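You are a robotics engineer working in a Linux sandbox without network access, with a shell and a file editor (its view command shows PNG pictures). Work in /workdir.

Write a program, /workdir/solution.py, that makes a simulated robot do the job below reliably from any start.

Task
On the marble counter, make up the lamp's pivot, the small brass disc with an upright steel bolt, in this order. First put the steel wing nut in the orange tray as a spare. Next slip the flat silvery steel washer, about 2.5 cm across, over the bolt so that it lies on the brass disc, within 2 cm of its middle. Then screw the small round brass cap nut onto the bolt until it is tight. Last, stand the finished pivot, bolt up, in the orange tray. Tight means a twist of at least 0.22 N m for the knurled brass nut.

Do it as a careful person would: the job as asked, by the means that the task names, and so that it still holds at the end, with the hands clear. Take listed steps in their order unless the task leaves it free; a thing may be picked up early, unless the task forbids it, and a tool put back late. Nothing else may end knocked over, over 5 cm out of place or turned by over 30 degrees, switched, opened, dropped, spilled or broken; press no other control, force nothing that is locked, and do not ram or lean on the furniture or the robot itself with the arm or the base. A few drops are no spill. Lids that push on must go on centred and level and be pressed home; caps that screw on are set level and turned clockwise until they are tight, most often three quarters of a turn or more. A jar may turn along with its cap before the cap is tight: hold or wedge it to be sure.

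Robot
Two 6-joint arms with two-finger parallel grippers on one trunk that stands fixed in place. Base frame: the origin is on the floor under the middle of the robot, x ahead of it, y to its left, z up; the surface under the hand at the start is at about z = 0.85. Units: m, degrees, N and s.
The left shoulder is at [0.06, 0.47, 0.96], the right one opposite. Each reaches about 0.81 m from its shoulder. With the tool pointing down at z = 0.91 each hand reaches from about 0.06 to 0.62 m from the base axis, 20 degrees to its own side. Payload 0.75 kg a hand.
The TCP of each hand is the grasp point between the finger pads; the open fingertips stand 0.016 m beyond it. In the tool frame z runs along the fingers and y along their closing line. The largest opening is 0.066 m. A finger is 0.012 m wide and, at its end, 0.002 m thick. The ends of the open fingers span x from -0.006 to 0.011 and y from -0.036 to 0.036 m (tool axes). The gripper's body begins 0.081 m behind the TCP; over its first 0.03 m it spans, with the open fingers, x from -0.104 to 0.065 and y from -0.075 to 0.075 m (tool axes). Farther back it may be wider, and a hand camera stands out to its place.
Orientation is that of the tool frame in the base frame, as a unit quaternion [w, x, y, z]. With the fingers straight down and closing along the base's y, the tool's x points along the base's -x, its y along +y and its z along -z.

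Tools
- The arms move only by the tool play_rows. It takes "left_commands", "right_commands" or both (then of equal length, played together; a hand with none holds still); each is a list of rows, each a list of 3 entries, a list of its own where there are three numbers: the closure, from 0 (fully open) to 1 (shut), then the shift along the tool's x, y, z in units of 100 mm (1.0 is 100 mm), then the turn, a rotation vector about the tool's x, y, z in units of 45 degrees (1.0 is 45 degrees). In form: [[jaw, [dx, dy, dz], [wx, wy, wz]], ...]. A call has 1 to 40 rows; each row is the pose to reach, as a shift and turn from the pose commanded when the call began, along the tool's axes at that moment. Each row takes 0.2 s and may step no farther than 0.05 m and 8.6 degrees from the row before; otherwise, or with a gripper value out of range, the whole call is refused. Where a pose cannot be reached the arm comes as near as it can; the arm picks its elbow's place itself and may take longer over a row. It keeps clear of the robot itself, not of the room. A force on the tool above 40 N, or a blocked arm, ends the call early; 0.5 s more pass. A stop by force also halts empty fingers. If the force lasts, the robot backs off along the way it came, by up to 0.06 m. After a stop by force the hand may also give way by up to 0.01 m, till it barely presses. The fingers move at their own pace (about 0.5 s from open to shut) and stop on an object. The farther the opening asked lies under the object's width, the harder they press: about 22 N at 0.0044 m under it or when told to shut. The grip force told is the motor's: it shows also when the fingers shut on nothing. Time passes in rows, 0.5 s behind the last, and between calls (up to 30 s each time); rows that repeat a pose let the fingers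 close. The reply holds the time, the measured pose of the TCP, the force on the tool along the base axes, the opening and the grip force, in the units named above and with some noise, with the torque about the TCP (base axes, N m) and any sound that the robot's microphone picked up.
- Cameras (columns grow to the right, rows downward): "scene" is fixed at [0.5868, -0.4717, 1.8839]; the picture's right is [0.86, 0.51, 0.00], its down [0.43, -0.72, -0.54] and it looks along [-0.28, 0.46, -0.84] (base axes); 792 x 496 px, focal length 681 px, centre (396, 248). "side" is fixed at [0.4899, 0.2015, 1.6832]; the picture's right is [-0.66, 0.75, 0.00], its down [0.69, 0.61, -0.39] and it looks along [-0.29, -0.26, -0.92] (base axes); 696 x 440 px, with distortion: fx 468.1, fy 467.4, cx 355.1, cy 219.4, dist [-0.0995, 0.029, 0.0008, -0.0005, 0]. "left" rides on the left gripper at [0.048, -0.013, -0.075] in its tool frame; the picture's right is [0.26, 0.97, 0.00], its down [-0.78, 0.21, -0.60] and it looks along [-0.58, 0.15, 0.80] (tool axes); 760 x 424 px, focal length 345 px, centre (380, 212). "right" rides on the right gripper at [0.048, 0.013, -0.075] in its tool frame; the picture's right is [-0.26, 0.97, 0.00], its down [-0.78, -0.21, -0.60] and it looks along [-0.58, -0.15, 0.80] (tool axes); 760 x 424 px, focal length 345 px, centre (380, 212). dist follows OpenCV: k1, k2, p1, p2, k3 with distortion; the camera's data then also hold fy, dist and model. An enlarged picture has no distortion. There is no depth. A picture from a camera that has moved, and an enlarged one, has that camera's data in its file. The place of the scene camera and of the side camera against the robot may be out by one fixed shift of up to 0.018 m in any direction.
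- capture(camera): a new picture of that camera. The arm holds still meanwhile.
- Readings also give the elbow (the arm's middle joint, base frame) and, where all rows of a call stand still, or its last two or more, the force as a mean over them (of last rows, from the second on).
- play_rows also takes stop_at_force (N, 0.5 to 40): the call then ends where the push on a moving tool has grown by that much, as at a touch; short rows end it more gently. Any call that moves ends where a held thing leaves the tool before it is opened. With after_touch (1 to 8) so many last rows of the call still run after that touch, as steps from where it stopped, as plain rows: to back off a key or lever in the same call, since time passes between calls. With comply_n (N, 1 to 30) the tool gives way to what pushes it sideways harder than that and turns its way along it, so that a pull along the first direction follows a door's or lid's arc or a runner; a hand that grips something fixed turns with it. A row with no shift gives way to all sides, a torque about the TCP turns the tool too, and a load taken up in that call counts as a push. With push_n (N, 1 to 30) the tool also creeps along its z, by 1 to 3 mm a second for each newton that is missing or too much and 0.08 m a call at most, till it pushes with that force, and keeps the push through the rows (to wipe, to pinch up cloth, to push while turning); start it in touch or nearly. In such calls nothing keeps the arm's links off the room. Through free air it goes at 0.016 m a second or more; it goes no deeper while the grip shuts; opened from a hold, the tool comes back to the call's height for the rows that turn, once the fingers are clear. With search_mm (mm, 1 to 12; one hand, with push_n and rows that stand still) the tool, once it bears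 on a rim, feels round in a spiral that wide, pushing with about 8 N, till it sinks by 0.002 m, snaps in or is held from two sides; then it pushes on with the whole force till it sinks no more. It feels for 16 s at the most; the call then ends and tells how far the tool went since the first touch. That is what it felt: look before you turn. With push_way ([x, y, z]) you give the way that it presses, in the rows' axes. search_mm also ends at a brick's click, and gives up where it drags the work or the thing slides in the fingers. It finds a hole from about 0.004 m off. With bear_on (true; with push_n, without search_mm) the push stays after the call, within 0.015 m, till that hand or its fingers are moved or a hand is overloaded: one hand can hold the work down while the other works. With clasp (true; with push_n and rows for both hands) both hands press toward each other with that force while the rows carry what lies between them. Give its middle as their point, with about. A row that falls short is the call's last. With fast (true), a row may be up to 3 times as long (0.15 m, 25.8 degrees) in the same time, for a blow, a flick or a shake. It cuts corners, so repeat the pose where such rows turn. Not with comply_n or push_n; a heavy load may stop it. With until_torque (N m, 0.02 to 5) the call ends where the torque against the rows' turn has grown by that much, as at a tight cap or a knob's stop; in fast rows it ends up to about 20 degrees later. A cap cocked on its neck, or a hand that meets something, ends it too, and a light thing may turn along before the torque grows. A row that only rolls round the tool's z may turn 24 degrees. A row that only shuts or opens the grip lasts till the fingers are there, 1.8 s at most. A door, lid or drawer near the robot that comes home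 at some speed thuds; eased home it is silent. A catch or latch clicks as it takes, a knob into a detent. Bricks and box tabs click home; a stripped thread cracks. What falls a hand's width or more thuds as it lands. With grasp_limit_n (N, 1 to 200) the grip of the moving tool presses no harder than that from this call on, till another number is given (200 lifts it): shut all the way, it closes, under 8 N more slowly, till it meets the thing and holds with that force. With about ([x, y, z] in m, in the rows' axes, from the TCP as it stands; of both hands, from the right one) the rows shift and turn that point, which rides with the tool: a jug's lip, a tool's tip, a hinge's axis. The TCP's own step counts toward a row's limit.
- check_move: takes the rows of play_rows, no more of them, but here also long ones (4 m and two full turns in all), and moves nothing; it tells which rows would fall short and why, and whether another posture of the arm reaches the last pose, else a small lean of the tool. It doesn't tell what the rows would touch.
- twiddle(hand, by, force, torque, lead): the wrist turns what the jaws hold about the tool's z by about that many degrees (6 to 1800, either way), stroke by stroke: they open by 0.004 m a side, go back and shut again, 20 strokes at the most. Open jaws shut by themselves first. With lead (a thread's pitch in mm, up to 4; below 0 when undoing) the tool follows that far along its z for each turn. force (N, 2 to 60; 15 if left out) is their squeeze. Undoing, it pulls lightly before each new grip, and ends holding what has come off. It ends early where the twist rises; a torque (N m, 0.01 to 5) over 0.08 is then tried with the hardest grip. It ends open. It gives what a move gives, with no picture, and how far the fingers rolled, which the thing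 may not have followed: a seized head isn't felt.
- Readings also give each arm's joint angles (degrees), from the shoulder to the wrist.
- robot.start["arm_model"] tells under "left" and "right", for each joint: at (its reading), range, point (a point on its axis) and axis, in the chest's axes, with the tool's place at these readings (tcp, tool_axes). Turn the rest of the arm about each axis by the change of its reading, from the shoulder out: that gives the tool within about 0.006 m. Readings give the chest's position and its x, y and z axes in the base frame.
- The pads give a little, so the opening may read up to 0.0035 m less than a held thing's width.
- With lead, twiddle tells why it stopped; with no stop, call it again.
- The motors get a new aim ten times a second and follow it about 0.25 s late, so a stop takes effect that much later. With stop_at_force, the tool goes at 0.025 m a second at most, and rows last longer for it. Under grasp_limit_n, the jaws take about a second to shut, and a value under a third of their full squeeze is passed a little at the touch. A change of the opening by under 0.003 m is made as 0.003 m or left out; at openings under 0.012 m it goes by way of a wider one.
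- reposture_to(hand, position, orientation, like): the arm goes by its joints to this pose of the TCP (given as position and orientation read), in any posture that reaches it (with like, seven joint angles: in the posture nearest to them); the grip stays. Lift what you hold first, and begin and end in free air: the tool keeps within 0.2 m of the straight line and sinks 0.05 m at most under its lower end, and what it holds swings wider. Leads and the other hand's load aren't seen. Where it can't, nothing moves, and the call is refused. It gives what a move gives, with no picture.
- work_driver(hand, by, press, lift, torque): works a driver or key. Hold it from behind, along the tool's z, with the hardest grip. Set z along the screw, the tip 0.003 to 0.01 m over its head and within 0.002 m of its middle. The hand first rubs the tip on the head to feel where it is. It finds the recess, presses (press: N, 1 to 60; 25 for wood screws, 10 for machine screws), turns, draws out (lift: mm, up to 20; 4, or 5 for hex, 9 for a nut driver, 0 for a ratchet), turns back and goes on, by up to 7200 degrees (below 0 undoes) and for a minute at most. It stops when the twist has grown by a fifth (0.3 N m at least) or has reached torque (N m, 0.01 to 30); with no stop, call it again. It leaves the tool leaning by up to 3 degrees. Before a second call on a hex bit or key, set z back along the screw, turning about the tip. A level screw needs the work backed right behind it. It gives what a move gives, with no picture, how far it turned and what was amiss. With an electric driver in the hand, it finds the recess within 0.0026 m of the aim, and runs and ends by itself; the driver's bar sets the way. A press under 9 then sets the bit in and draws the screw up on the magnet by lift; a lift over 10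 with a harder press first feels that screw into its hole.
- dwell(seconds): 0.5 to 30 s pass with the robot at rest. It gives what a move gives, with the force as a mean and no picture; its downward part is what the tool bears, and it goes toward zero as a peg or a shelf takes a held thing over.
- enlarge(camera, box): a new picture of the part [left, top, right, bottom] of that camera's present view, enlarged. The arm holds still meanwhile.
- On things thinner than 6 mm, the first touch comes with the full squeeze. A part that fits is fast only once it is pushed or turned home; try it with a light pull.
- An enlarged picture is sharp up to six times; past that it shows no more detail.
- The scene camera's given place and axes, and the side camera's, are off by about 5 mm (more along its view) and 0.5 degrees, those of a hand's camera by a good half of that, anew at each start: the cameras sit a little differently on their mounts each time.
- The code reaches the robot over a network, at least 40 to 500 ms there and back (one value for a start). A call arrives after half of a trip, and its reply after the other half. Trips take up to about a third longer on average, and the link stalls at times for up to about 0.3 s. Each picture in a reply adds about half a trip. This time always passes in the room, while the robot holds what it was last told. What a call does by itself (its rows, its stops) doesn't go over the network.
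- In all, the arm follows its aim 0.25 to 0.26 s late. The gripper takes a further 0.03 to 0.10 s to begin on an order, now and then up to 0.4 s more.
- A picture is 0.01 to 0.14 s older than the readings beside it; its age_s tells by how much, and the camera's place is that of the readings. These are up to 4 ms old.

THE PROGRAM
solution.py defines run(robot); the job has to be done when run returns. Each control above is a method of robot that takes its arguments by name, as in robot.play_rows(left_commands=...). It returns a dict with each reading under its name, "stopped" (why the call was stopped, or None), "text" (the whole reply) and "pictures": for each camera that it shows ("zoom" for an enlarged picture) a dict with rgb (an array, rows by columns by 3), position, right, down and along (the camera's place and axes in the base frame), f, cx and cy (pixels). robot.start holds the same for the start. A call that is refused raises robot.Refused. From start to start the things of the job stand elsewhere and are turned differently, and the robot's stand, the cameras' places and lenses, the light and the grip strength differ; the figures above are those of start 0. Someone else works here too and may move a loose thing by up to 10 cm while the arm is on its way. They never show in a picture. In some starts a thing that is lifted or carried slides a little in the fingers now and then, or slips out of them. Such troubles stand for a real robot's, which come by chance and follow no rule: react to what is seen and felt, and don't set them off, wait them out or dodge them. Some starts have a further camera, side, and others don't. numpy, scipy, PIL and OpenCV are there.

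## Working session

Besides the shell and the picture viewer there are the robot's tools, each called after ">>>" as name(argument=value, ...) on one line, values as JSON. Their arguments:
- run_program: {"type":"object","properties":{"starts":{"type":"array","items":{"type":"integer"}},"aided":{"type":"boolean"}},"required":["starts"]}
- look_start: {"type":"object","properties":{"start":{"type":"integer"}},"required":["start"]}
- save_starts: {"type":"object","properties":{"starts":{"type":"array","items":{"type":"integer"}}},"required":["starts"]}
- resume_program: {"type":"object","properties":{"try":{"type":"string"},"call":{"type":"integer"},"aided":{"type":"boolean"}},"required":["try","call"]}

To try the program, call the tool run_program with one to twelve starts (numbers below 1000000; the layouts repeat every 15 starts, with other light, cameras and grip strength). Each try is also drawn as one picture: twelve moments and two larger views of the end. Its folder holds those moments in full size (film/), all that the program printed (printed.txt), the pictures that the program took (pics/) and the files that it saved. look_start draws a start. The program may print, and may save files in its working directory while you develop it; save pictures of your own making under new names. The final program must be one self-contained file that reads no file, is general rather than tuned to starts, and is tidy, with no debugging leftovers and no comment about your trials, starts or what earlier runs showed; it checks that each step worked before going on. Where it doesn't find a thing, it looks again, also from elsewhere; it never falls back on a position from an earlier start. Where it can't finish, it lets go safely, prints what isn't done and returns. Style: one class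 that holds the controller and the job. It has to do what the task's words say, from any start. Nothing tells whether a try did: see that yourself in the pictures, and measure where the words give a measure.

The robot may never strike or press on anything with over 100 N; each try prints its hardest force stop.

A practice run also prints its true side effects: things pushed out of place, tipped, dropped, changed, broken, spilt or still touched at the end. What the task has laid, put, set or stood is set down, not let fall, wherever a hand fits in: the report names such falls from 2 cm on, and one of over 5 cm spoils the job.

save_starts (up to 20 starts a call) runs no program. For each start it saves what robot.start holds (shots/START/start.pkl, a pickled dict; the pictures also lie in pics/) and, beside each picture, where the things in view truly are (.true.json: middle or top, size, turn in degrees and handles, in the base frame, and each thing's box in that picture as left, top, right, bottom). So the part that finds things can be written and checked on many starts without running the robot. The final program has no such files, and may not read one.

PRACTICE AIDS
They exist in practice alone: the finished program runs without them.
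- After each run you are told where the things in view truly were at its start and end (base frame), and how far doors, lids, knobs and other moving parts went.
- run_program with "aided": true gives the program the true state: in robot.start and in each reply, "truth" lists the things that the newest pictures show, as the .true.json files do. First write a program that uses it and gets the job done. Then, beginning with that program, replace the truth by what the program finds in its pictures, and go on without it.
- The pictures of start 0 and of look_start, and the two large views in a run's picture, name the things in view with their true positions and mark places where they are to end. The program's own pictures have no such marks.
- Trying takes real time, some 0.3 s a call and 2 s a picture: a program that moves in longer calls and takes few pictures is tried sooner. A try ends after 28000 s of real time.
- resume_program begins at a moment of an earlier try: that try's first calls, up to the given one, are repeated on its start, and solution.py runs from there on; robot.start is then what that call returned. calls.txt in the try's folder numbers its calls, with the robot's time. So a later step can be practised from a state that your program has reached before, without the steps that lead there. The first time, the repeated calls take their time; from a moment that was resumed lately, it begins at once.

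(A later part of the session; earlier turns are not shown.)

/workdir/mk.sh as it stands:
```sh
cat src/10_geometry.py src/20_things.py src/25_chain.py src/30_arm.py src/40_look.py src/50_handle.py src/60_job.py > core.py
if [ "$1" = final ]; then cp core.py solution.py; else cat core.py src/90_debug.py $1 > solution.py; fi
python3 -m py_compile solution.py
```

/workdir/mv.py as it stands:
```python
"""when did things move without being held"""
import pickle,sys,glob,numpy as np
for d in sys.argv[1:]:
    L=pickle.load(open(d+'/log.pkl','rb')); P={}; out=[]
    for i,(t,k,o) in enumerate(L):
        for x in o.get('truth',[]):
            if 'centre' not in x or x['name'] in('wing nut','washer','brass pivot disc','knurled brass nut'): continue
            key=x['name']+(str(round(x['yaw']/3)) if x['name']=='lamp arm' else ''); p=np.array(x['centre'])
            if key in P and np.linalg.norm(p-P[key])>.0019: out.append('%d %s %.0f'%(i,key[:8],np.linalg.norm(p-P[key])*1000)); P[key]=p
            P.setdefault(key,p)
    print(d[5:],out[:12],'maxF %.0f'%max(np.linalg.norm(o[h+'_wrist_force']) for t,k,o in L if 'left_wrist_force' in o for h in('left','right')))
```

>>> run_program(starts=[308,314,306,309,310,311,312,300,301,305,313,307], aided=true)

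```text
start 308: the program ran to its end; ended at 986 s after 689 calls; force stops 0; side effects: none; picture: runs/032_start308/film.png
truly, at the start (base frame, m): wing nut middle [0.28, -0.047, 0.86], turned -72.0 degrees; orange sponge dish middle [0.38, -0.07, 0.861], turned 0.0 degrees; washer middle [0.345, 0.008, 0.851], turned -21.0 degrees; brass pivot disc middle [0.372, 0.136, 0.88], turned 90.0 degrees; orange sponge dish top [0.38, -0.07, 0.853], turned 0.0 degrees; knurled brass nut middle [0.33, 0.2, 0.859], turned -90.0 degrees; plywood offcut middle [0.303, -0.302, 0.856], turned -90.0 degrees; lamp arm middle [0.483, 0.338, 0.882], turned -172.0 degrees; lamp arm middle [0.473, 0.418, 0.882], turned -166.0 degrees; two-pin lamp plug middle [0.599, 0.256, 0.857], turned -90.0 degrees; crumpled clear wrapper middle [0.6, 0.083, 0.854]; brass hub cover middle [0.652, 0.362, 0.913], turned -172.0 degrees
truly, at the end (base frame, m): wing nut middle [0.346, -0.072, 0.863], turned -90.0 degrees; orange sponge dish middle [0.379, -0.07, 0.861], turned 0.0 degrees; washer middle [0.396, -0.071, 0.86], turned -55.0 degrees; brass pivot disc middle [0.395, -0.071, 0.884], turned 25.0 degrees; orange sponge dish top [0.379, -0.07, 0.853], turned 0.0 degrees; plywood offcut middle [0.303, -0.302, 0.856], turned -90.0 degrees; lamp arm middle [0.473, 0.418, 0.882], turned -166.0 degrees; lamp arm middle [0.483, 0.338, 0.882], turned -172.0 degrees; white carrier bag middle [0.435, 0.599, 0.877]; knurled brass nut middle [0.395, -0.071, 0.912], turned 10.0 degrees; two-pin lamp plug middle [0.599, 0.256, 0.857], turned -90.0 degrees; heat gun middle [0.422, 0.7, 0.881], turned -98.0 degrees; heat gun cord middle [0.279, 0.433, 0.585]
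truly, parts that move: left cupboard door turns from 0 (shut) to 100 (open) degrees: 2.2 at the start, 2.2 to 2.2 on the way, 2.2 at the end
Done: find the things.
Done: put the wing nut in the tray.
Done: slip the washer over the bolt.
Twist on the cap nut: 0.40 N m.
Done: screw the cap nut tight.
Done: stand the pivot in the tray.
Done: see that both stand in the tray.

start 314: the program ran to its end; ended at 1049 s after 829 calls; force stops 0; side effects: none; picture: runs/032_start314/film.png
truly, at the start (base frame, m): wing nut middle [0.279, 0.029, 0.86], turned 155.0 degrees; orange sponge dish middle [0.378, -0.043, 0.861], turned 96.0 degrees; washer middle [0.384, 0.055, 0.851], turned -172.0 degrees; brass pivot disc middle [0.435, 0.116, 0.88], turned 62.0 degrees; orange sponge dish top [0.378, -0.043, 0.853], turned 96.0 degrees; knurled brass nut middle [0.33, 0.2, 0.859], turned -90.0 degrees; lamp arm middle [0.483, 0.338, 0.882], turned -172.0 degrees; lamp arm middle [0.473, 0.418, 0.882], turned -166.0 degrees; plywood offcut middle [0.303, -0.302, 0.856], turned -90.0 degrees; two-pin lamp plug middle [0.599, 0.256, 0.857], turned -90.0 degrees; brass hub cover middle [0.652, 0.362, 0.913], turned -172.0 degrees; crumpled clear wrapper middle [0.6, 0.083, 0.854]; white carrier bag middle [0.435, 0.599, 0.877]; long brown board middle [0.681, 0.25, 0.877], turned -75.0 degrees; wood block middle [0.666, 0.013, 0.861], turned -90.0 degrees
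truly, at the end (base frame, m): wing nut middle [0.375, -0.011, 0.863], turned 142.0 degrees; orange sponge dish middle [0.378, -0.044, 0.861], turned 96.0 degrees; washer middle [0.379, -0.06, 0.86], turned -110.0 degrees; brass pivot disc middle [0.379, -0.061, 0.884], turned 94.0 degrees; orange sponge dish top [0.378, -0.044, 0.853], turned 96.0 degrees; plywood offcut middle [0.303, -0.302, 0.856], turned -90.0 degrees; lamp arm middle [0.473, 0.418, 0.882], turned -166.0 degrees; lamp arm middle [0.483, 0.338, 0.882], turned -172.0 degrees; white carrier bag middle [0.435, 0.599, 0.877]; knurled brass nut middle [0.379, -0.061, 0.912], turned 126.0 degrees; two-pin lamp plug middle [0.599, 0.256, 0.857], turned -90.0 degrees; brass hub cover middle [0.652, 0.362, 0.913], turned -172.0 degrees; heat gun middle [0.422, 0.7, 0.881], turned -98.0 degrees; heat gun cord middle [0.279, 0.433, 0.585]
Done: find the things.
Done: put the wing nut in the tray.
Done: slip the washer over the bolt.
Trouble: the pivot is not where it was expected.
Twist on the cap nut: 0.40 N m.
Done: screw the cap nut tight.
Done: stand the pivot in the tray.
Done: see that both stand in the tray.

start 306: the program ran to its end; ended at 1003 s after 631 calls; force stops 0; side effects: none; picture: runs/032_start306/film.png
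truly, at the start (base frame, m): wing nut middle [0.3, 0.063, 0.86], turned -13.0 degrees; orange sponge dish middle [0.413, -0.071, 0.861], turned 72.0 degrees; washer middle [0.284, 0.168, 0.851], turned 144.0 degrees; brass pivot disc middle [0.369, 0.126, 0.88], turned -94.0 degrees; orange sponge dish top [0.413, -0.071, 0.853], turned 72.0 degrees; knurled brass nut middle [0.33, 0.2, 0.859], turned -90.0 degrees; plywood offcut middle [0.303, -0.302, 0.856], turned -90.0 degrees; lamp arm middle [0.483, 0.338, 0.882], turned -172.0 degrees; lamp arm middle [0.473, 0.418, 0.882], turned -166.0 degrees; crumpled clear wrapper middle [0.6, 0.083, 0.854]; two-pin lamp plug middle [0.599, 0.256, 0.857], turned -90.0 degrees; wood block middle [0.666, 0.013, 0.861], turned -90.0 degrees; brass hub cover middle [0.652, 0.362, 0.913], turned -172.0 degrees
truly, at the end (base frame, m): wing nut middle [0.421, -0.038, 0.863], turned -63.0 degrees; orange sponge dish middle [0.413, -0.071, 0.861], turned 72.0 degrees; washer middle [0.408, -0.087, 0.86], turned 90.0 degrees; brass pivot disc middle [0.408, -0.086, 0.884], turned -167.0 degrees; orange sponge dish top [0.413, -0.071, 0.853], turned 72.0 degrees; plywood offcut middle [0.303, -0.302, 0.856], turned -90.0 degrees; lamp arm middle [0.473, 0.418, 0.882], turned -166.0 degrees; lamp arm middle [0.483, 0.338, 0.882], turned -172.0 degrees; white carrier bag middle [0.435, 0.599, 0.877]; knurled brass nut middle [0.408, -0.086, 0.913], turned 2.0 degrees; two-pin lamp plug middle [0.599, 0.256, 0.857], turned -90.0 degrees; brass hub cover middle [0.652, 0.362, 0.913], turned -172.0 degrees; heat gun middle [0.422, 0.7, 0.881], turned -98.0 degrees; heat gun cord middle [0.279, 0.433, 0.585]
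Done: find the things.
Done: put the wing nut in the tray.
Done: slip the washer over the bolt.
Twist on the cap nut: 0.39 N m.
Done: screw the cap nut tight.
Done: stand the pivot in the tray.
Done: see that both stand in the tray.

start 309: the program ran to its end; ended at 917 s after 755 calls; force stops 0; side effects: none; picture: runs/032_start309/film.png
truly, at the start (base frame, m): wing nut middle [0.275, -0.109, 0.86], turned 11.0 degrees; orange sponge dish middle [0.418, -0.081, 0.861], turned 96.0 degrees; washer middle [0.387, 0.215, 0.851], turned -64.0 degrees; brass pivot disc middle [0.355, 0.101, 0.88], turned -11.0 degrees; orange sponge dish top [0.418, -0.081, 0.853], turned 96.0 degrees; knurled brass nut middle [0.33, 0.2, 0.859], turned -90.0 degrees; lamp arm middle [0.483, 0.338, 0.882], turned -172.0 degrees; lamp arm middle [0.473, 0.418, 0.882], turned -166.0 degrees; plywood offcut middle [0.303, -0.302, 0.856], turned -90.0 degrees; two-pin lamp plug middle [0.599, 0.256, 0.857], turned -90.0 degrees; crumpled clear wrapper middle [0.6, 0.083, 0.854]; brass hub cover middle [0.652, 0.362, 0.913], turned -172.0 degrees; long brown board middle [0.681, 0.25, 0.877], turned -75.0 degrees; white carrier bag middle [0.435, 0.599, 0.877]; pale wood strip middle [0.74, 0.185, 0.884], turned -77.0 degrees; wood block middle [0.666, 0.013, 0.861], turned -90.0 degrees
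truly, at the end (base frame, m): wing nut middle [0.425, -0.114, 0.863], turned 7.0 degrees; orange sponge dish middle [0.419, -0.08, 0.861], turned 96.0 degrees; washer middle [0.414, -0.063, 0.86], turned -155.0 degrees; brass pivot disc middle [0.414, -0.063, 0.884], turned -74.0 degrees; orange sponge dish top [0.419, -0.08, 0.853], turned 96.0 degrees; plywood offcut middle [0.303, -0.302, 0.856], turned -90.0 degrees; lamp arm middle [0.473, 0.418, 0.882], turned -166.0 degrees; lamp arm middle [0.483, 0.338, 0.882], turned -172.0 degrees; white carrier bag middle [0.435, 0.599, 0.877]; knurled brass nut middle [0.414, -0.063, 0.912], turned 4.0 degrees; two-pin lamp plug middle [0.599, 0.256, 0.857], turned -90.0 degrees; brass hub cover middle [0.652, 0.362, 0.913], turned -172.0 degrees; heat gun middle [0.422, 0.7, 0.881], turned -98.0 degrees; heat gun cord middle [0.279, 0.433, 0.585]
truly, parts that move: left cupboard door turns from 0 (shut) to 100 (open) degrees: 2.2 at the start, 2.2 to 2.2 on the way, 2.2 at the end; mixer tap spout turns from 0 (shut) to 60 (open) degrees: 0 at the start, 0 to 0 on the way, 0 at the end
Done: find the things.
Done: put the wing nut in the tray.
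Done: slip the washer over the bolt.
Twist on the cap nut: 0.41 N m.
Done: screw the cap nut tight.
Done: stand the pivot in the tray.
Done: see that both stand in the tray.

start 310: the program ran to its end; ended at 1177 s after 758 calls; force stops 0; side effects: none; picture: runs/032_start310/film.png
truly, at the start (base frame, m): wing nut middle [0.469, 0.02, 0.86], turned -163.0 degrees; orange sponge dish middle [0.362, -0.136, 0.861], turned 95.0 degrees; washer middle [0.327, 0.099, 0.851], turned -135.0 degrees; brass pivot disc middle [0.454, 0.099, 0.88], turned -40.0 degrees; orange sponge dish top [0.362, -0.136, 0.853], turned 95.0 degrees; knurled brass nut middle [0.38, 0.15, 0.859], turned -90.0 degrees; lamp arm middle [0.533, 0.288, 0.882], turned -172.0 degrees; plywood offcut middle [0.353, -0.352, 0.856], turned -90.0 degrees; lamp arm middle [0.523, 0.368, 0.882], turned -166.0 degrees; two-pin lamp plug middle [0.649, 0.207, 0.857], turned -90.0 degrees; crumpled clear wrapper middle [0.65, 0.033, 0.854]; brass hub cover middle [0.702, 0.312, 0.913], turned -172.0 degrees
truly, at the end (base frame, m): wing nut middle [0.363, -0.165, 0.863], turned 49.0 degrees; orange sponge dish middle [0.358, -0.133, 0.861], turned 95.0 degrees; washer middle [0.357, -0.12, 0.86], turned 149.0 degrees; brass pivot disc middle [0.357, -0.119, 0.884], turned -136.0 degrees; orange sponge dish top [0.358, -0.133, 0.853], turned 95.0 degrees; plywood offcut middle [0.353, -0.352, 0.856], turned -90.0 degrees; knurled brass nut middle [0.357, -0.119, 0.912], turned -19.0 degrees; lamp arm middle [0.523, 0.368, 0.882], turned -166.0 degrees; white carrier bag middle [0.485, 0.549, 0.877]; lamp arm middle [0.533, 0.288, 0.882], turned -172.0 degrees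; heat gun middle [0.472, 0.65, 0.881], turned -98.0 degrees
truly, parts that move: left cupboard door turns from 0 (shut) to 100 (open) degrees: 2.2 at the start, 2.2 to 2.2 on the way, 2.2 at the end
Done: find the things.
Done: put the wing nut in the tray.
Done: slip the washer over the bolt.
Twist on the cap nut: 0.40 N m.
Done: screw the cap nut tight.
Done: stand the pivot in the tray.
Done: see that both stand in the tray.

start 311: the program ran to its end; ended at 955 s after 770 calls; force stops 0; side effects: none; picture: runs/032_start311/film.png
truly, at the start (base frame, m): wing nut middle [0.274, 0.145, 0.86], turned -133.0 degrees; orange sponge dish middle [0.361, -0.093, 0.861], turned 9.0 degrees; washer middle [0.315, 0.085, 0.851], turned 63.0 degrees; brass pivot disc middle [0.401, 0.062, 0.88], turned 8.0 degrees; orange sponge dish top [0.361, -0.093, 0.853], turned 9.0 degrees; knurled brass nut middle [0.33, 0.2, 0.859], turned -90.0 degrees; lamp arm middle [0.483, 0.338, 0.882], turned -172.0 degrees; plywood offcut middle [0.303, -0.302, 0.856], turned -90.0 degrees; lamp arm middle [0.473, 0.418, 0.882], turned -166.0 degrees; two-pin lamp plug middle [0.599, 0.256, 0.857], turned -90.0 degrees; crumpled clear wrapper middle [0.6, 0.083, 0.854]; brass hub cover middle [0.652, 0.362, 0.913], turned -172.0 degrees; long brown board middle [0.681, 0.25, 0.877], turned -75.0 degrees; wood block middle [0.666, 0.013, 0.861], turned -90.0 degrees
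truly, at the end (base frame, m): wing nut middle [0.397, -0.086, 0.863], turned -126.0 degrees; orange sponge dish middle [0.361, -0.093, 0.861], turned 9.0 degrees; washer middle [0.344, -0.092, 0.86], turned 37.0 degrees; brass pivot disc middle [0.343, -0.092, 0.884], turned -32.0 degrees; orange sponge dish top [0.361, -0.093, 0.853], turned 9.0 degrees; plywood offcut middle [0.303, -0.302, 0.856], turned -90.0 degrees; lamp arm middle [0.473, 0.418, 0.882], turned -166.0 degrees; lamp arm middle [0.483, 0.338, 0.882], turned -172.0 degrees; white carrier bag middle [0.435, 0.599, 0.877]; knurled brass nut middle [0.343, -0.092, 0.912], turned 26.0 degrees; two-pin lamp plug middle [0.599, 0.256, 0.857], turned -90.0 degrees; brass hub cover middle [0.652, 0.362, 0.913], turned -172.0 degrees; heat gun middle [0.422, 0.7, 0.881], turned -98.0 degrees; heat gun cord middle [0.279, 0.433, 0.585]
Done: find the things.
Trouble: the wing nut is not where it was expected.
Done: put the wing nut in the tray.
Done: slip the washer over the bolt.
Twist on the cap nut: 0.38 N m.
Done: screw the cap nut tight.
Done: stand the pivot in the tray.
Done: see that both stand in the tray.

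start 312: the program ran to its end; ended at 763 s after 616 calls; force stops 0; side effects: none; picture: runs/032_start312/film.png
truly, at the start (base frame, m): wing nut middle [0.335, 0.047, 0.86], turned 124.0 degrees; orange sponge dish middle [0.412, -0.104, 0.861], turned -177.0 degrees; washer middle [0.284, 0.095, 0.851], turned 66.0 degrees; brass pivot disc middle [0.36, 0.127, 0.88], turned 122.0 degrees; orange sponge dish top [0.412, -0.104, 0.853], turned -177.0 degrees; knurled brass nut middle [0.33, 0.2, 0.859], turned -90.0 degrees; plywood offcut middle [0.303, -0.302, 0.856], turned -90.0 degrees; lamp arm middle [0.483, 0.338, 0.882], turned -172.0 degrees; lamp arm middle [0.473, 0.418, 0.882], turned -166.0 degrees; crumpled clear wrapper middle [0.6, 0.083, 0.854]; two-pin lamp plug middle [0.599, 0.257, 0.857], turned -90.0 degrees; wood block middle [0.666, 0.013, 0.861], turned -90.0 degrees
truly, at the end (base frame, m): wing nut middle [0.379, -0.104, 0.863], turned 94.0 degrees; orange sponge dish middle [0.412, -0.104, 0.861], turned -177.0 degrees; washer middle [0.429, -0.102, 0.86], turned 12.0 degrees; brass pivot disc middle [0.427, -0.103, 0.884], turned 45.0 degrees; orange sponge dish top [0.412, -0.104, 0.853], turned -177.0 degrees; plywood offcut middle [0.303, -0.302, 0.856], turned -90.0 degrees; lamp arm middle [0.473, 0.418, 0.882], turned -166.0 degrees; lamp arm middle [0.483, 0.338, 0.882], turned -172.0 degrees; white carrier bag middle [0.435, 0.599, 0.877]; knurled brass nut middle [0.427, -0.103, 0.912], turned -9.0 degrees; two-pin lamp plug middle [0.599, 0.257, 0.857], turned -90.0 degrees; brass hub cover middle [0.652, 0.362, 0.913], turned -172.0 degrees; heat gun middle [0.422, 0.7, 0.881],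 turned -98.0 degrees; heat gun cord middle [0.279, 0.433, 0.585]
truly, parts that move: left cupboard door turns from 0 (shut) to 100 (open) degrees: 2.2 at the start, 2.2 to 2.2 on the way, 2.2 at the end
Done: find the things.
Trouble: the wing nut is not where it was expected.
Done: put the wing nut in the tray.
Done: slip the washer over the bolt.
Twist on the cap nut: 0.37 N m.
Done: screw the cap nut tight.
Done: stand the pivot in the tray.
Done: see that both stand in the tray.

start 300: the program ran to its end; ended at 906 s after 692 calls; force stops 0; side effects: none; picture: runs/032_start300/film.png
truly, at the start (base frame, m): wing nut middle [0.332, 0.106, 0.86], turned 119.0 degrees; orange sponge dish middle [0.351, -0.04, 0.861], turned 51.0 degrees; washer middle [0.429, 0.06, 0.851], turned 166.0 degrees; brass pivot disc middle [0.451, 0.174, 0.88], turned 18.0 degrees; orange sponge dish top [0.351, -0.04, 0.853], turned 51.0 degrees; knurled brass nut middle [0.38, 0.2, 0.859], turned -90.0 degrees; lamp arm middle [0.533, 0.338, 0.882], turned -172.0 degrees; lamp arm middle [0.523, 0.418, 0.882], turned -166.0 degrees; plywood offcut middle [0.353, -0.302, 0.856], turned -90.0 degrees; two-pin lamp plug middle [0.649, 0.256, 0.857], turned -90.0 degrees; crumpled clear wrapper middle [0.65, 0.083, 0.854]; brass hub cover middle [0.702, 0.362, 0.913], turned -172.0 degrees; white carrier bag middle [0.485, 0.599, 0.877]; long brown board middle [0.731, 0.25, 0.877], turned -75.0 degrees
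truly, at the end (base frame, m): wing nut middle [0.371, -0.013, 0.863], turned 142.0 degrees; orange sponge dish middle [0.351, -0.04, 0.861], turned 51.0 degrees; washer middle [0.341, -0.053, 0.86], turned 131.0 degrees; brass pivot disc middle [0.34, -0.054, 0.884], turned -17.0 degrees; orange sponge dish top [0.351, -0.04, 0.853], turned 51.0 degrees; plywood offcut middle [0.353, -0.302, 0.856], turned -90.0 degrees; lamp arm middle [0.523, 0.418, 0.882], turned -166.0 degrees; lamp arm middle [0.533, 0.338, 0.882], turned -172.0 degrees; knurled brass nut middle [0.34, -0.054, 0.912], turned 51.0 degrees; white carrier bag middle [0.485, 0.599, 0.877]
Done: find the things.
Done: put the wing nut in the tray.
Done: slip the washer over the bolt.
Twist on the cap nut: 0.39 N m.
Done: screw the cap nut tight.
Done: stand the pivot in the tray.
Done: see that both stand in the tray.

start 301: the program ran to its end; ended at 798 s after 641 calls; force stops 0; side effects: none; picture: runs/032_start301/film.png
truly, at the start (base frame, m): wing nut middle [0.37, 0.029, 0.86], turned 112.0 degrees; orange sponge dish middle [0.338, -0.083, 0.861], turned -166.0 degrees; washer middle [0.283, 0.155, 0.851], turned 48.0 degrees; brass pivot disc middle [0.392, 0.106, 0.88], turned -68.0 degrees; orange sponge dish top [0.338, -0.083, 0.853], turned -166.0 degrees; lamp arm middle [0.483, 0.338, 0.882], turned -172.0 degrees; knurled brass nut middle [0.33, 0.2, 0.859], turned -90.0 degrees; lamp arm middle [0.473, 0.418, 0.882], turned -166.0 degrees; two-pin lamp plug middle [0.599, 0.256, 0.857], turned -90.0 degrees; plywood offcut middle [0.303, -0.302, 0.856], turned -90.0 degrees; brass hub cover middle [0.652, 0.362, 0.913], turned -172.0 degrees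; long brown board middle [0.681, 0.25, 0.877], turned -75.0 degrees; crumpled clear wrapper middle [0.6, 0.083, 0.854]; white carrier bag middle [0.435, 0.599, 0.877]; black lamp lead middle [0.749, 0.295, 0.888]; pale wood strip middle [0.74, 0.185, 0.884], turned -77.0 degrees
truly, at the end (base frame, m): wing nut middle [0.306, -0.092, 0.863], turned -121.0 degrees; orange sponge dish middle [0.338, -0.083, 0.861], turned -166.0 degrees; washer middle [0.352, -0.077, 0.86], turned 8.0 degrees; brass pivot disc middle [0.351, -0.078, 0.884], turned -108.0 degrees; orange sponge dish top [0.338, -0.083, 0.853], turned -166.0 degrees; plywood offcut middle [0.303, -0.302, 0.856], turned -90.0 degrees; lamp arm middle [0.473, 0.418, 0.882], turned -166.0 degrees; lamp arm middle [0.483, 0.338, 0.882], turned -172.0 degrees; white carrier bag middle [0.435, 0.599, 0.877]; knurled brass nut middle [0.351, -0.078, 0.912], turned 33.0 degrees; two-pin lamp plug middle [0.599, 0.256, 0.857], turned -90.0 degrees; brass hub cover middle [0.652, 0.362, 0.913], turned -172.0 degrees; heat gun cord middle [0.279, 0.433, 0.585]
truly, parts that move: left cupboard door turns from 0 (shut) to 100 (open) degrees: 2.2 at the start, 2.2 to 2.2 on the way, 2.2 at the end
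Done: find the things.
Done: put the wing nut in the tray.
Done: slip the washer over the bolt.
Twist on the cap nut: 0.45 N m.
Done: screw the cap nut tight.
Done: stand the pivot in the tray.
Done: see that both stand in the tray.

start 305: the program ran to its end; ended at 851 s after 674 calls; force stops 0; side effects: none; picture: runs/032_start305/film.png
truly, at the start (base frame, m): wing nut middle [0.287, 0.005, 0.86], turned -102.0 degrees; orange sponge dish middle [0.417, -0.096, 0.861], turned -82.0 degrees; washer middle [0.444, 0.1, 0.851], turned 129.0 degrees; brass pivot disc middle [0.416, 0.187, 0.88], turned -178.0 degrees; orange sponge dish top [0.417, -0.096, 0.853], turned -82.0 degrees; knurled brass nut middle [0.33, 0.2, 0.859], turned -90.0 degrees; lamp arm middle [0.483, 0.338, 0.882], turned -172.0 degrees; plywood offcut middle [0.303, -0.302, 0.856], turned -90.0 degrees; lamp arm middle [0.473, 0.418, 0.882], turned -166.0 degrees; two-pin lamp plug middle [0.599, 0.256, 0.857], turned -90.0 degrees; crumpled clear wrapper middle [0.6, 0.083, 0.854]; brass hub cover middle [0.652, 0.362, 0.913], turned -172.0 degrees; long brown board middle [0.681, 0.25, 0.877], turned -75.0 degrees; wood block middle [0.666, 0.013, 0.861], turned -90.0 degrees
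truly, at the end (base frame, m): wing nut middle [0.424, -0.13, 0.863], turned -173.0 degrees; orange sponge dish middle [0.417, -0.096, 0.861], turned -82.0 degrees; washer middle [0.415, -0.078, 0.86], turned -174.0 degrees; brass pivot disc middle [0.415, -0.079, 0.884], turned -117.0 degrees; orange sponge dish top [0.417, -0.096, 0.853], turned -82.0 degrees; plywood offcut middle [0.303, -0.302, 0.856], turned -90.0 degrees; lamp arm middle [0.473, 0.418, 0.882], turned -166.0 degrees; lamp arm middle [0.483, 0.338, 0.882], turned -172.0 degrees; white carrier bag middle [0.435, 0.599, 0.877]; knurled brass nut middle [0.415, -0.079, 0.912], turned 142.0 degrees; two-pin lamp plug middle [0.599, 0.256, 0.857], turned -90.0 degrees; brass hub cover middle [0.652, 0.362, 0.913], turned -172.0 degrees; heat gun cord middle [0.279, 0.433, 0.585]
truly, parts that move: mixer tap spout turns from 0 (shut) to 60 (open) degrees: 0 at the start, 0 to 0 on the way, 0 at the end
Done: find the things.
Done: put the wing nut in the tray.
Done: slip the washer over the bolt.
Twist on the cap nut: 0.42 N m.
Done: screw the cap nut tight.
Done: stand the pivot in the tray.
Done: see that both stand in the tray.

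start 313: the program ran to its end; ended at 796 s after 670 calls; force stops 0; side effects: none; picture: runs/032_start313/film.png
truly, at the start (base frame, m): wing nut middle [0.27, 0.162, 0.86], turned 109.0 degrees; orange sponge dish middle [0.38, -0.039, 0.861], turned -94.0 degrees; washer middle [0.265, 0.094, 0.851], turned 12.0 degrees; brass pivot disc middle [0.344, 0.123, 0.88], turned -32.0 degrees; orange sponge dish top [0.38, -0.039, 0.853], turned -94.0 degrees; knurled brass nut middle [0.33, 0.25, 0.859], turned -90.0 degrees; lamp arm middle [0.483, 0.388, 0.882], turned -172.0 degrees; plywood offcut middle [0.303, -0.252, 0.856], turned -90.0 degrees; lamp arm middle [0.473, 0.468, 0.882], turned -166.0 degrees; two-pin lamp plug middle [0.599, 0.307, 0.857], turned -90.0 degrees; crumpled clear wrapper middle [0.6, 0.133, 0.854]; brass hub cover middle [0.652, 0.412, 0.913], turned -172.0 degrees; long brown board middle [0.681, 0.3, 0.877], turned -75.0 degrees; wood block middle [0.666, 0.063, 0.861], turned -90.0 degrees; pale wood strip middle [0.74, 0.235, 0.884], turned -77.0 degrees; white carrier bag middle [0.435, 0.649, 0.877]
truly, at the end (base frame, m): wing nut middle [0.384, -0.007, 0.863], turned 131.0 degrees; orange sponge dish middle [0.38, -0.039, 0.861], turned -94.0 degrees; washer middle [0.379, -0.056, 0.86], turned 124.0 degrees; brass pivot disc middle [0.379, -0.057, 0.884], turned 63.0 degrees; orange sponge dish top [0.38, -0.039, 0.853], turned -94.0 degrees; plywood offcut middle [0.303, -0.252, 0.856], turned -90.0 degrees; lamp arm middle [0.483, 0.388, 0.882], turned -172.0 degrees; knurled brass nut middle [0.379, -0.057, 0.912], turned 170.0 degrees
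Done: find the things.
Done: put the wing nut in the tray.
Done: slip the washer over the bolt.
Twist on the cap nut: 0.36 N m.
Done: screw the cap nut tight.
Done: stand the pivot in the tray.
Done: see that both stand in the tray.

start 307: the program ran to its end; ended at 760 s after 627 calls; force stops 0; side effects: none; picture: runs/032_start307/film.png
truly, at the start (base frame, m): wing nut middle [0.286, -0.004, 0.86], turned -164.0 degrees; orange sponge dish middle [0.394, 0.049, 0.861], turned -168.0 degrees; washer middle [0.287, 0.198, 0.851], turned 174.0 degrees; brass pivot disc middle [0.357, 0.166, 0.88], turned -177.0 degrees; orange sponge dish top [0.394, 0.049, 0.853], turned -168.0 degrees; knurled brass nut middle [0.33, 0.25, 0.859], turned -90.0 degrees; plywood offcut middle [0.303, -0.252, 0.856], turned -90.0 degrees; lamp arm middle [0.483, 0.388, 0.882], turned -172.0 degrees; lamp arm middle [0.473, 0.468, 0.882], turned -166.0 degrees; mixer tap spout middle [0.729, -0.38, 1.12], turned to 0.0 degrees (shut 0.0, open 60.0); sanding block middle [0.35, -0.791, 0.856], turned -90.0 degrees; two-pin lamp plug middle [0.599, 0.307, 0.857], turned -90.0 degrees; crumpled clear wrapper middle [0.6, 0.133, 0.854]; brass hub cover middle [0.652, 0.412, 0.913], turned -172.0 degrees; tap lever middle [0.807, -0.44, 0.919], turned to 0.0 degrees (shut 0.0, open 40.0); long brown board middle [0.681, 0.3, 0.877], turned -75.0 degrees
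truly, at the end (base frame, m): wing nut middle [0.362, 0.041, 0.863], turned 102.0 degrees; orange sponge dish middle [0.394, 0.049, 0.861], turned -168.0 degrees; washer middle [0.413, 0.054, 0.86], turned -135.0 degrees; brass pivot disc middle [0.412, 0.054, 0.884], turned -132.0 degrees; orange sponge dish top [0.394, 0.049, 0.853], turned -168.0 degrees; plywood offcut middle [0.303, -0.252, 0.856], turned -90.0 degrees; lamp arm middle [0.483, 0.388, 0.882], turned -172.0 degrees; lamp arm middle [0.473, 0.468, 0.882], turned -166.0 degrees; white carrier bag middle [0.435, 0.649, 0.877]; knurled brass nut middle [0.412, 0.054, 0.912], turned 121.0 degrees; two-pin lamp plug middle [0.599, 0.307, 0.857], turned -90.0 degrees; brass hub cover middle [0.652, 0.412, 0.913], turned -172.0 degrees
truly, parts that move: mixer tap spout turns from 0 (shut) to 60 (open) degrees: 0 at the start, 0 to 0 on the way, 0 at the end; tap lever turns from 0 (shut) to 40 (open) degrees: 0 at the start, 0 to 0 on the way, 0 at the end; left cupboard door turns from 0 (shut) to 100 (open) degrees: 2.2 at the start, 2.2 to 2.2 on the way, 2.2 at the end
Done: find the things.
Done: put the wing nut in the tray.
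Done: slip the washer over the bolt.
Twist on the cap nut: 0.44 N m.
Done: screw the cap nut tight.
Done: stand the pivot in the tray.
Done: see that both stand in the tray.
```

```bash
cd /workdir; grep -B1 "not where" runs/032_start31[124]/out.txt | cut -c10-170; grep -h "pivot_follows" runs/032_start314/out.txt | cut -c1-120; python3 mv.py runs/032_start*; sh mk.sh final; cp solution.py final_v2.py; diff final_v1.py solution.py | grep '^>' ; awk 'length>120' solution.py | wc -l; grep -n "open(\|pickle\|truth\|^import\|^from\|^class" solution.py
```

```text
start311/out.txt-45   sight x2 wing nut q0.75/1.00 at(321.9 127.2) moved(0.0 0.0) win@(322 126 10) t0 y-129
start311/out.txt:45 ## Trouble: the wing nut is not where it was expected.

start312/out.txt-44   sight RAISED q0.47/0.26
start312/out.txt:44 ## Trouble: the wing nut is not where it was expected.

start314/out.txt-336   sight x2 pivot q0.88/0.57 at(442.5 111.6) moved(0.0 0.0) piv@(446 112 30) t0 y47
start314/out.txt:336 ## Trouble: the pivot is not where it was expected.
322   pivot_follows x6 False stays 0.75 follows 0.31 piv@(446 112 30) t0 y47
432   pivot_follows x6 True stays 0.53 follows 0.69 piv@(448 111 40) t0 y46
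032_start300 [] maxF 34
032_start301 [] maxF 29
032_start305 [] maxF 31
032_start306 [] maxF 34
032_start307 [] maxF 30
032_start308 [] maxF 31
032_start309 [] maxF 30
032_start310 ['129 orange s 5'] maxF 36
032_start311 [] maxF 30
032_start312 [] maxF 33
032_start313 [] maxF 32
032_start314 [] maxF 32
> FORCE_LIMIT = 39.5                          # N; about here the robot gives up a command
>         self.twists = []                        # the twist reached at each tightening
>             overloaded = np.linalg.norm(reply[hand + "_wrist_force"]) > FORCE_LIMIT
>             if reply["stopped"] or overloaded or "out of reach" in reply["text"]:
>             if self.play(hand, path(self.aim[hand], start, 0.045) + aims + aims[-1:]):
>         if not self.play(hand, path(self.aim[hand], start, 0.045) + aims + aims[-1:]):
>         stretch = max(0.0, 50 - angles["bend"]) / 10    # an outstretched arm reads its friction as a great force
>         return (np.maximum(1 - margins / 20, 0) ** 2).sum() + (angles["roll"] / 150) ** 2 + stretch ** 2
>         """Turn the nut until the twist between the hands is ample or the grip yields; return the highest twist."""
>         twists, width = [0.0], self.width("left")
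>             ample = max(twists) > np.clip(twists[-1] + 0.02, 1.3 * TIGHT, 1.7 * TIGHT)
>             if ample or self.width("left") < width - 1.2 * MM:
>         """Start the cap nut if it still lies loose, run it down the thread and tighten it.
> 
>         The joints' friction blurs the twist that is read, so a narrow margin counts only after new grips."""
>         self.twists.append(self.tighten())
>         print(f"Twist on the cap nut: {self.twists[-1]:.2f} N m.")
>         if max(self.twists) < TIGHT * np.interp(len(self.twists), [1, 3], [1.3, 1.1]):
>             raise RuntimeError("the cap nut is not surely tight yet")
0
6:import collections
7:import functools
8:import itertools
9:from types import SimpleNamespace
11:import cv2
12:import numpy as np
13:from scipy.ndimage import maximum_filter1d
14:from scipy.spatial.transform import Rotation
765:class PivotJob:
```

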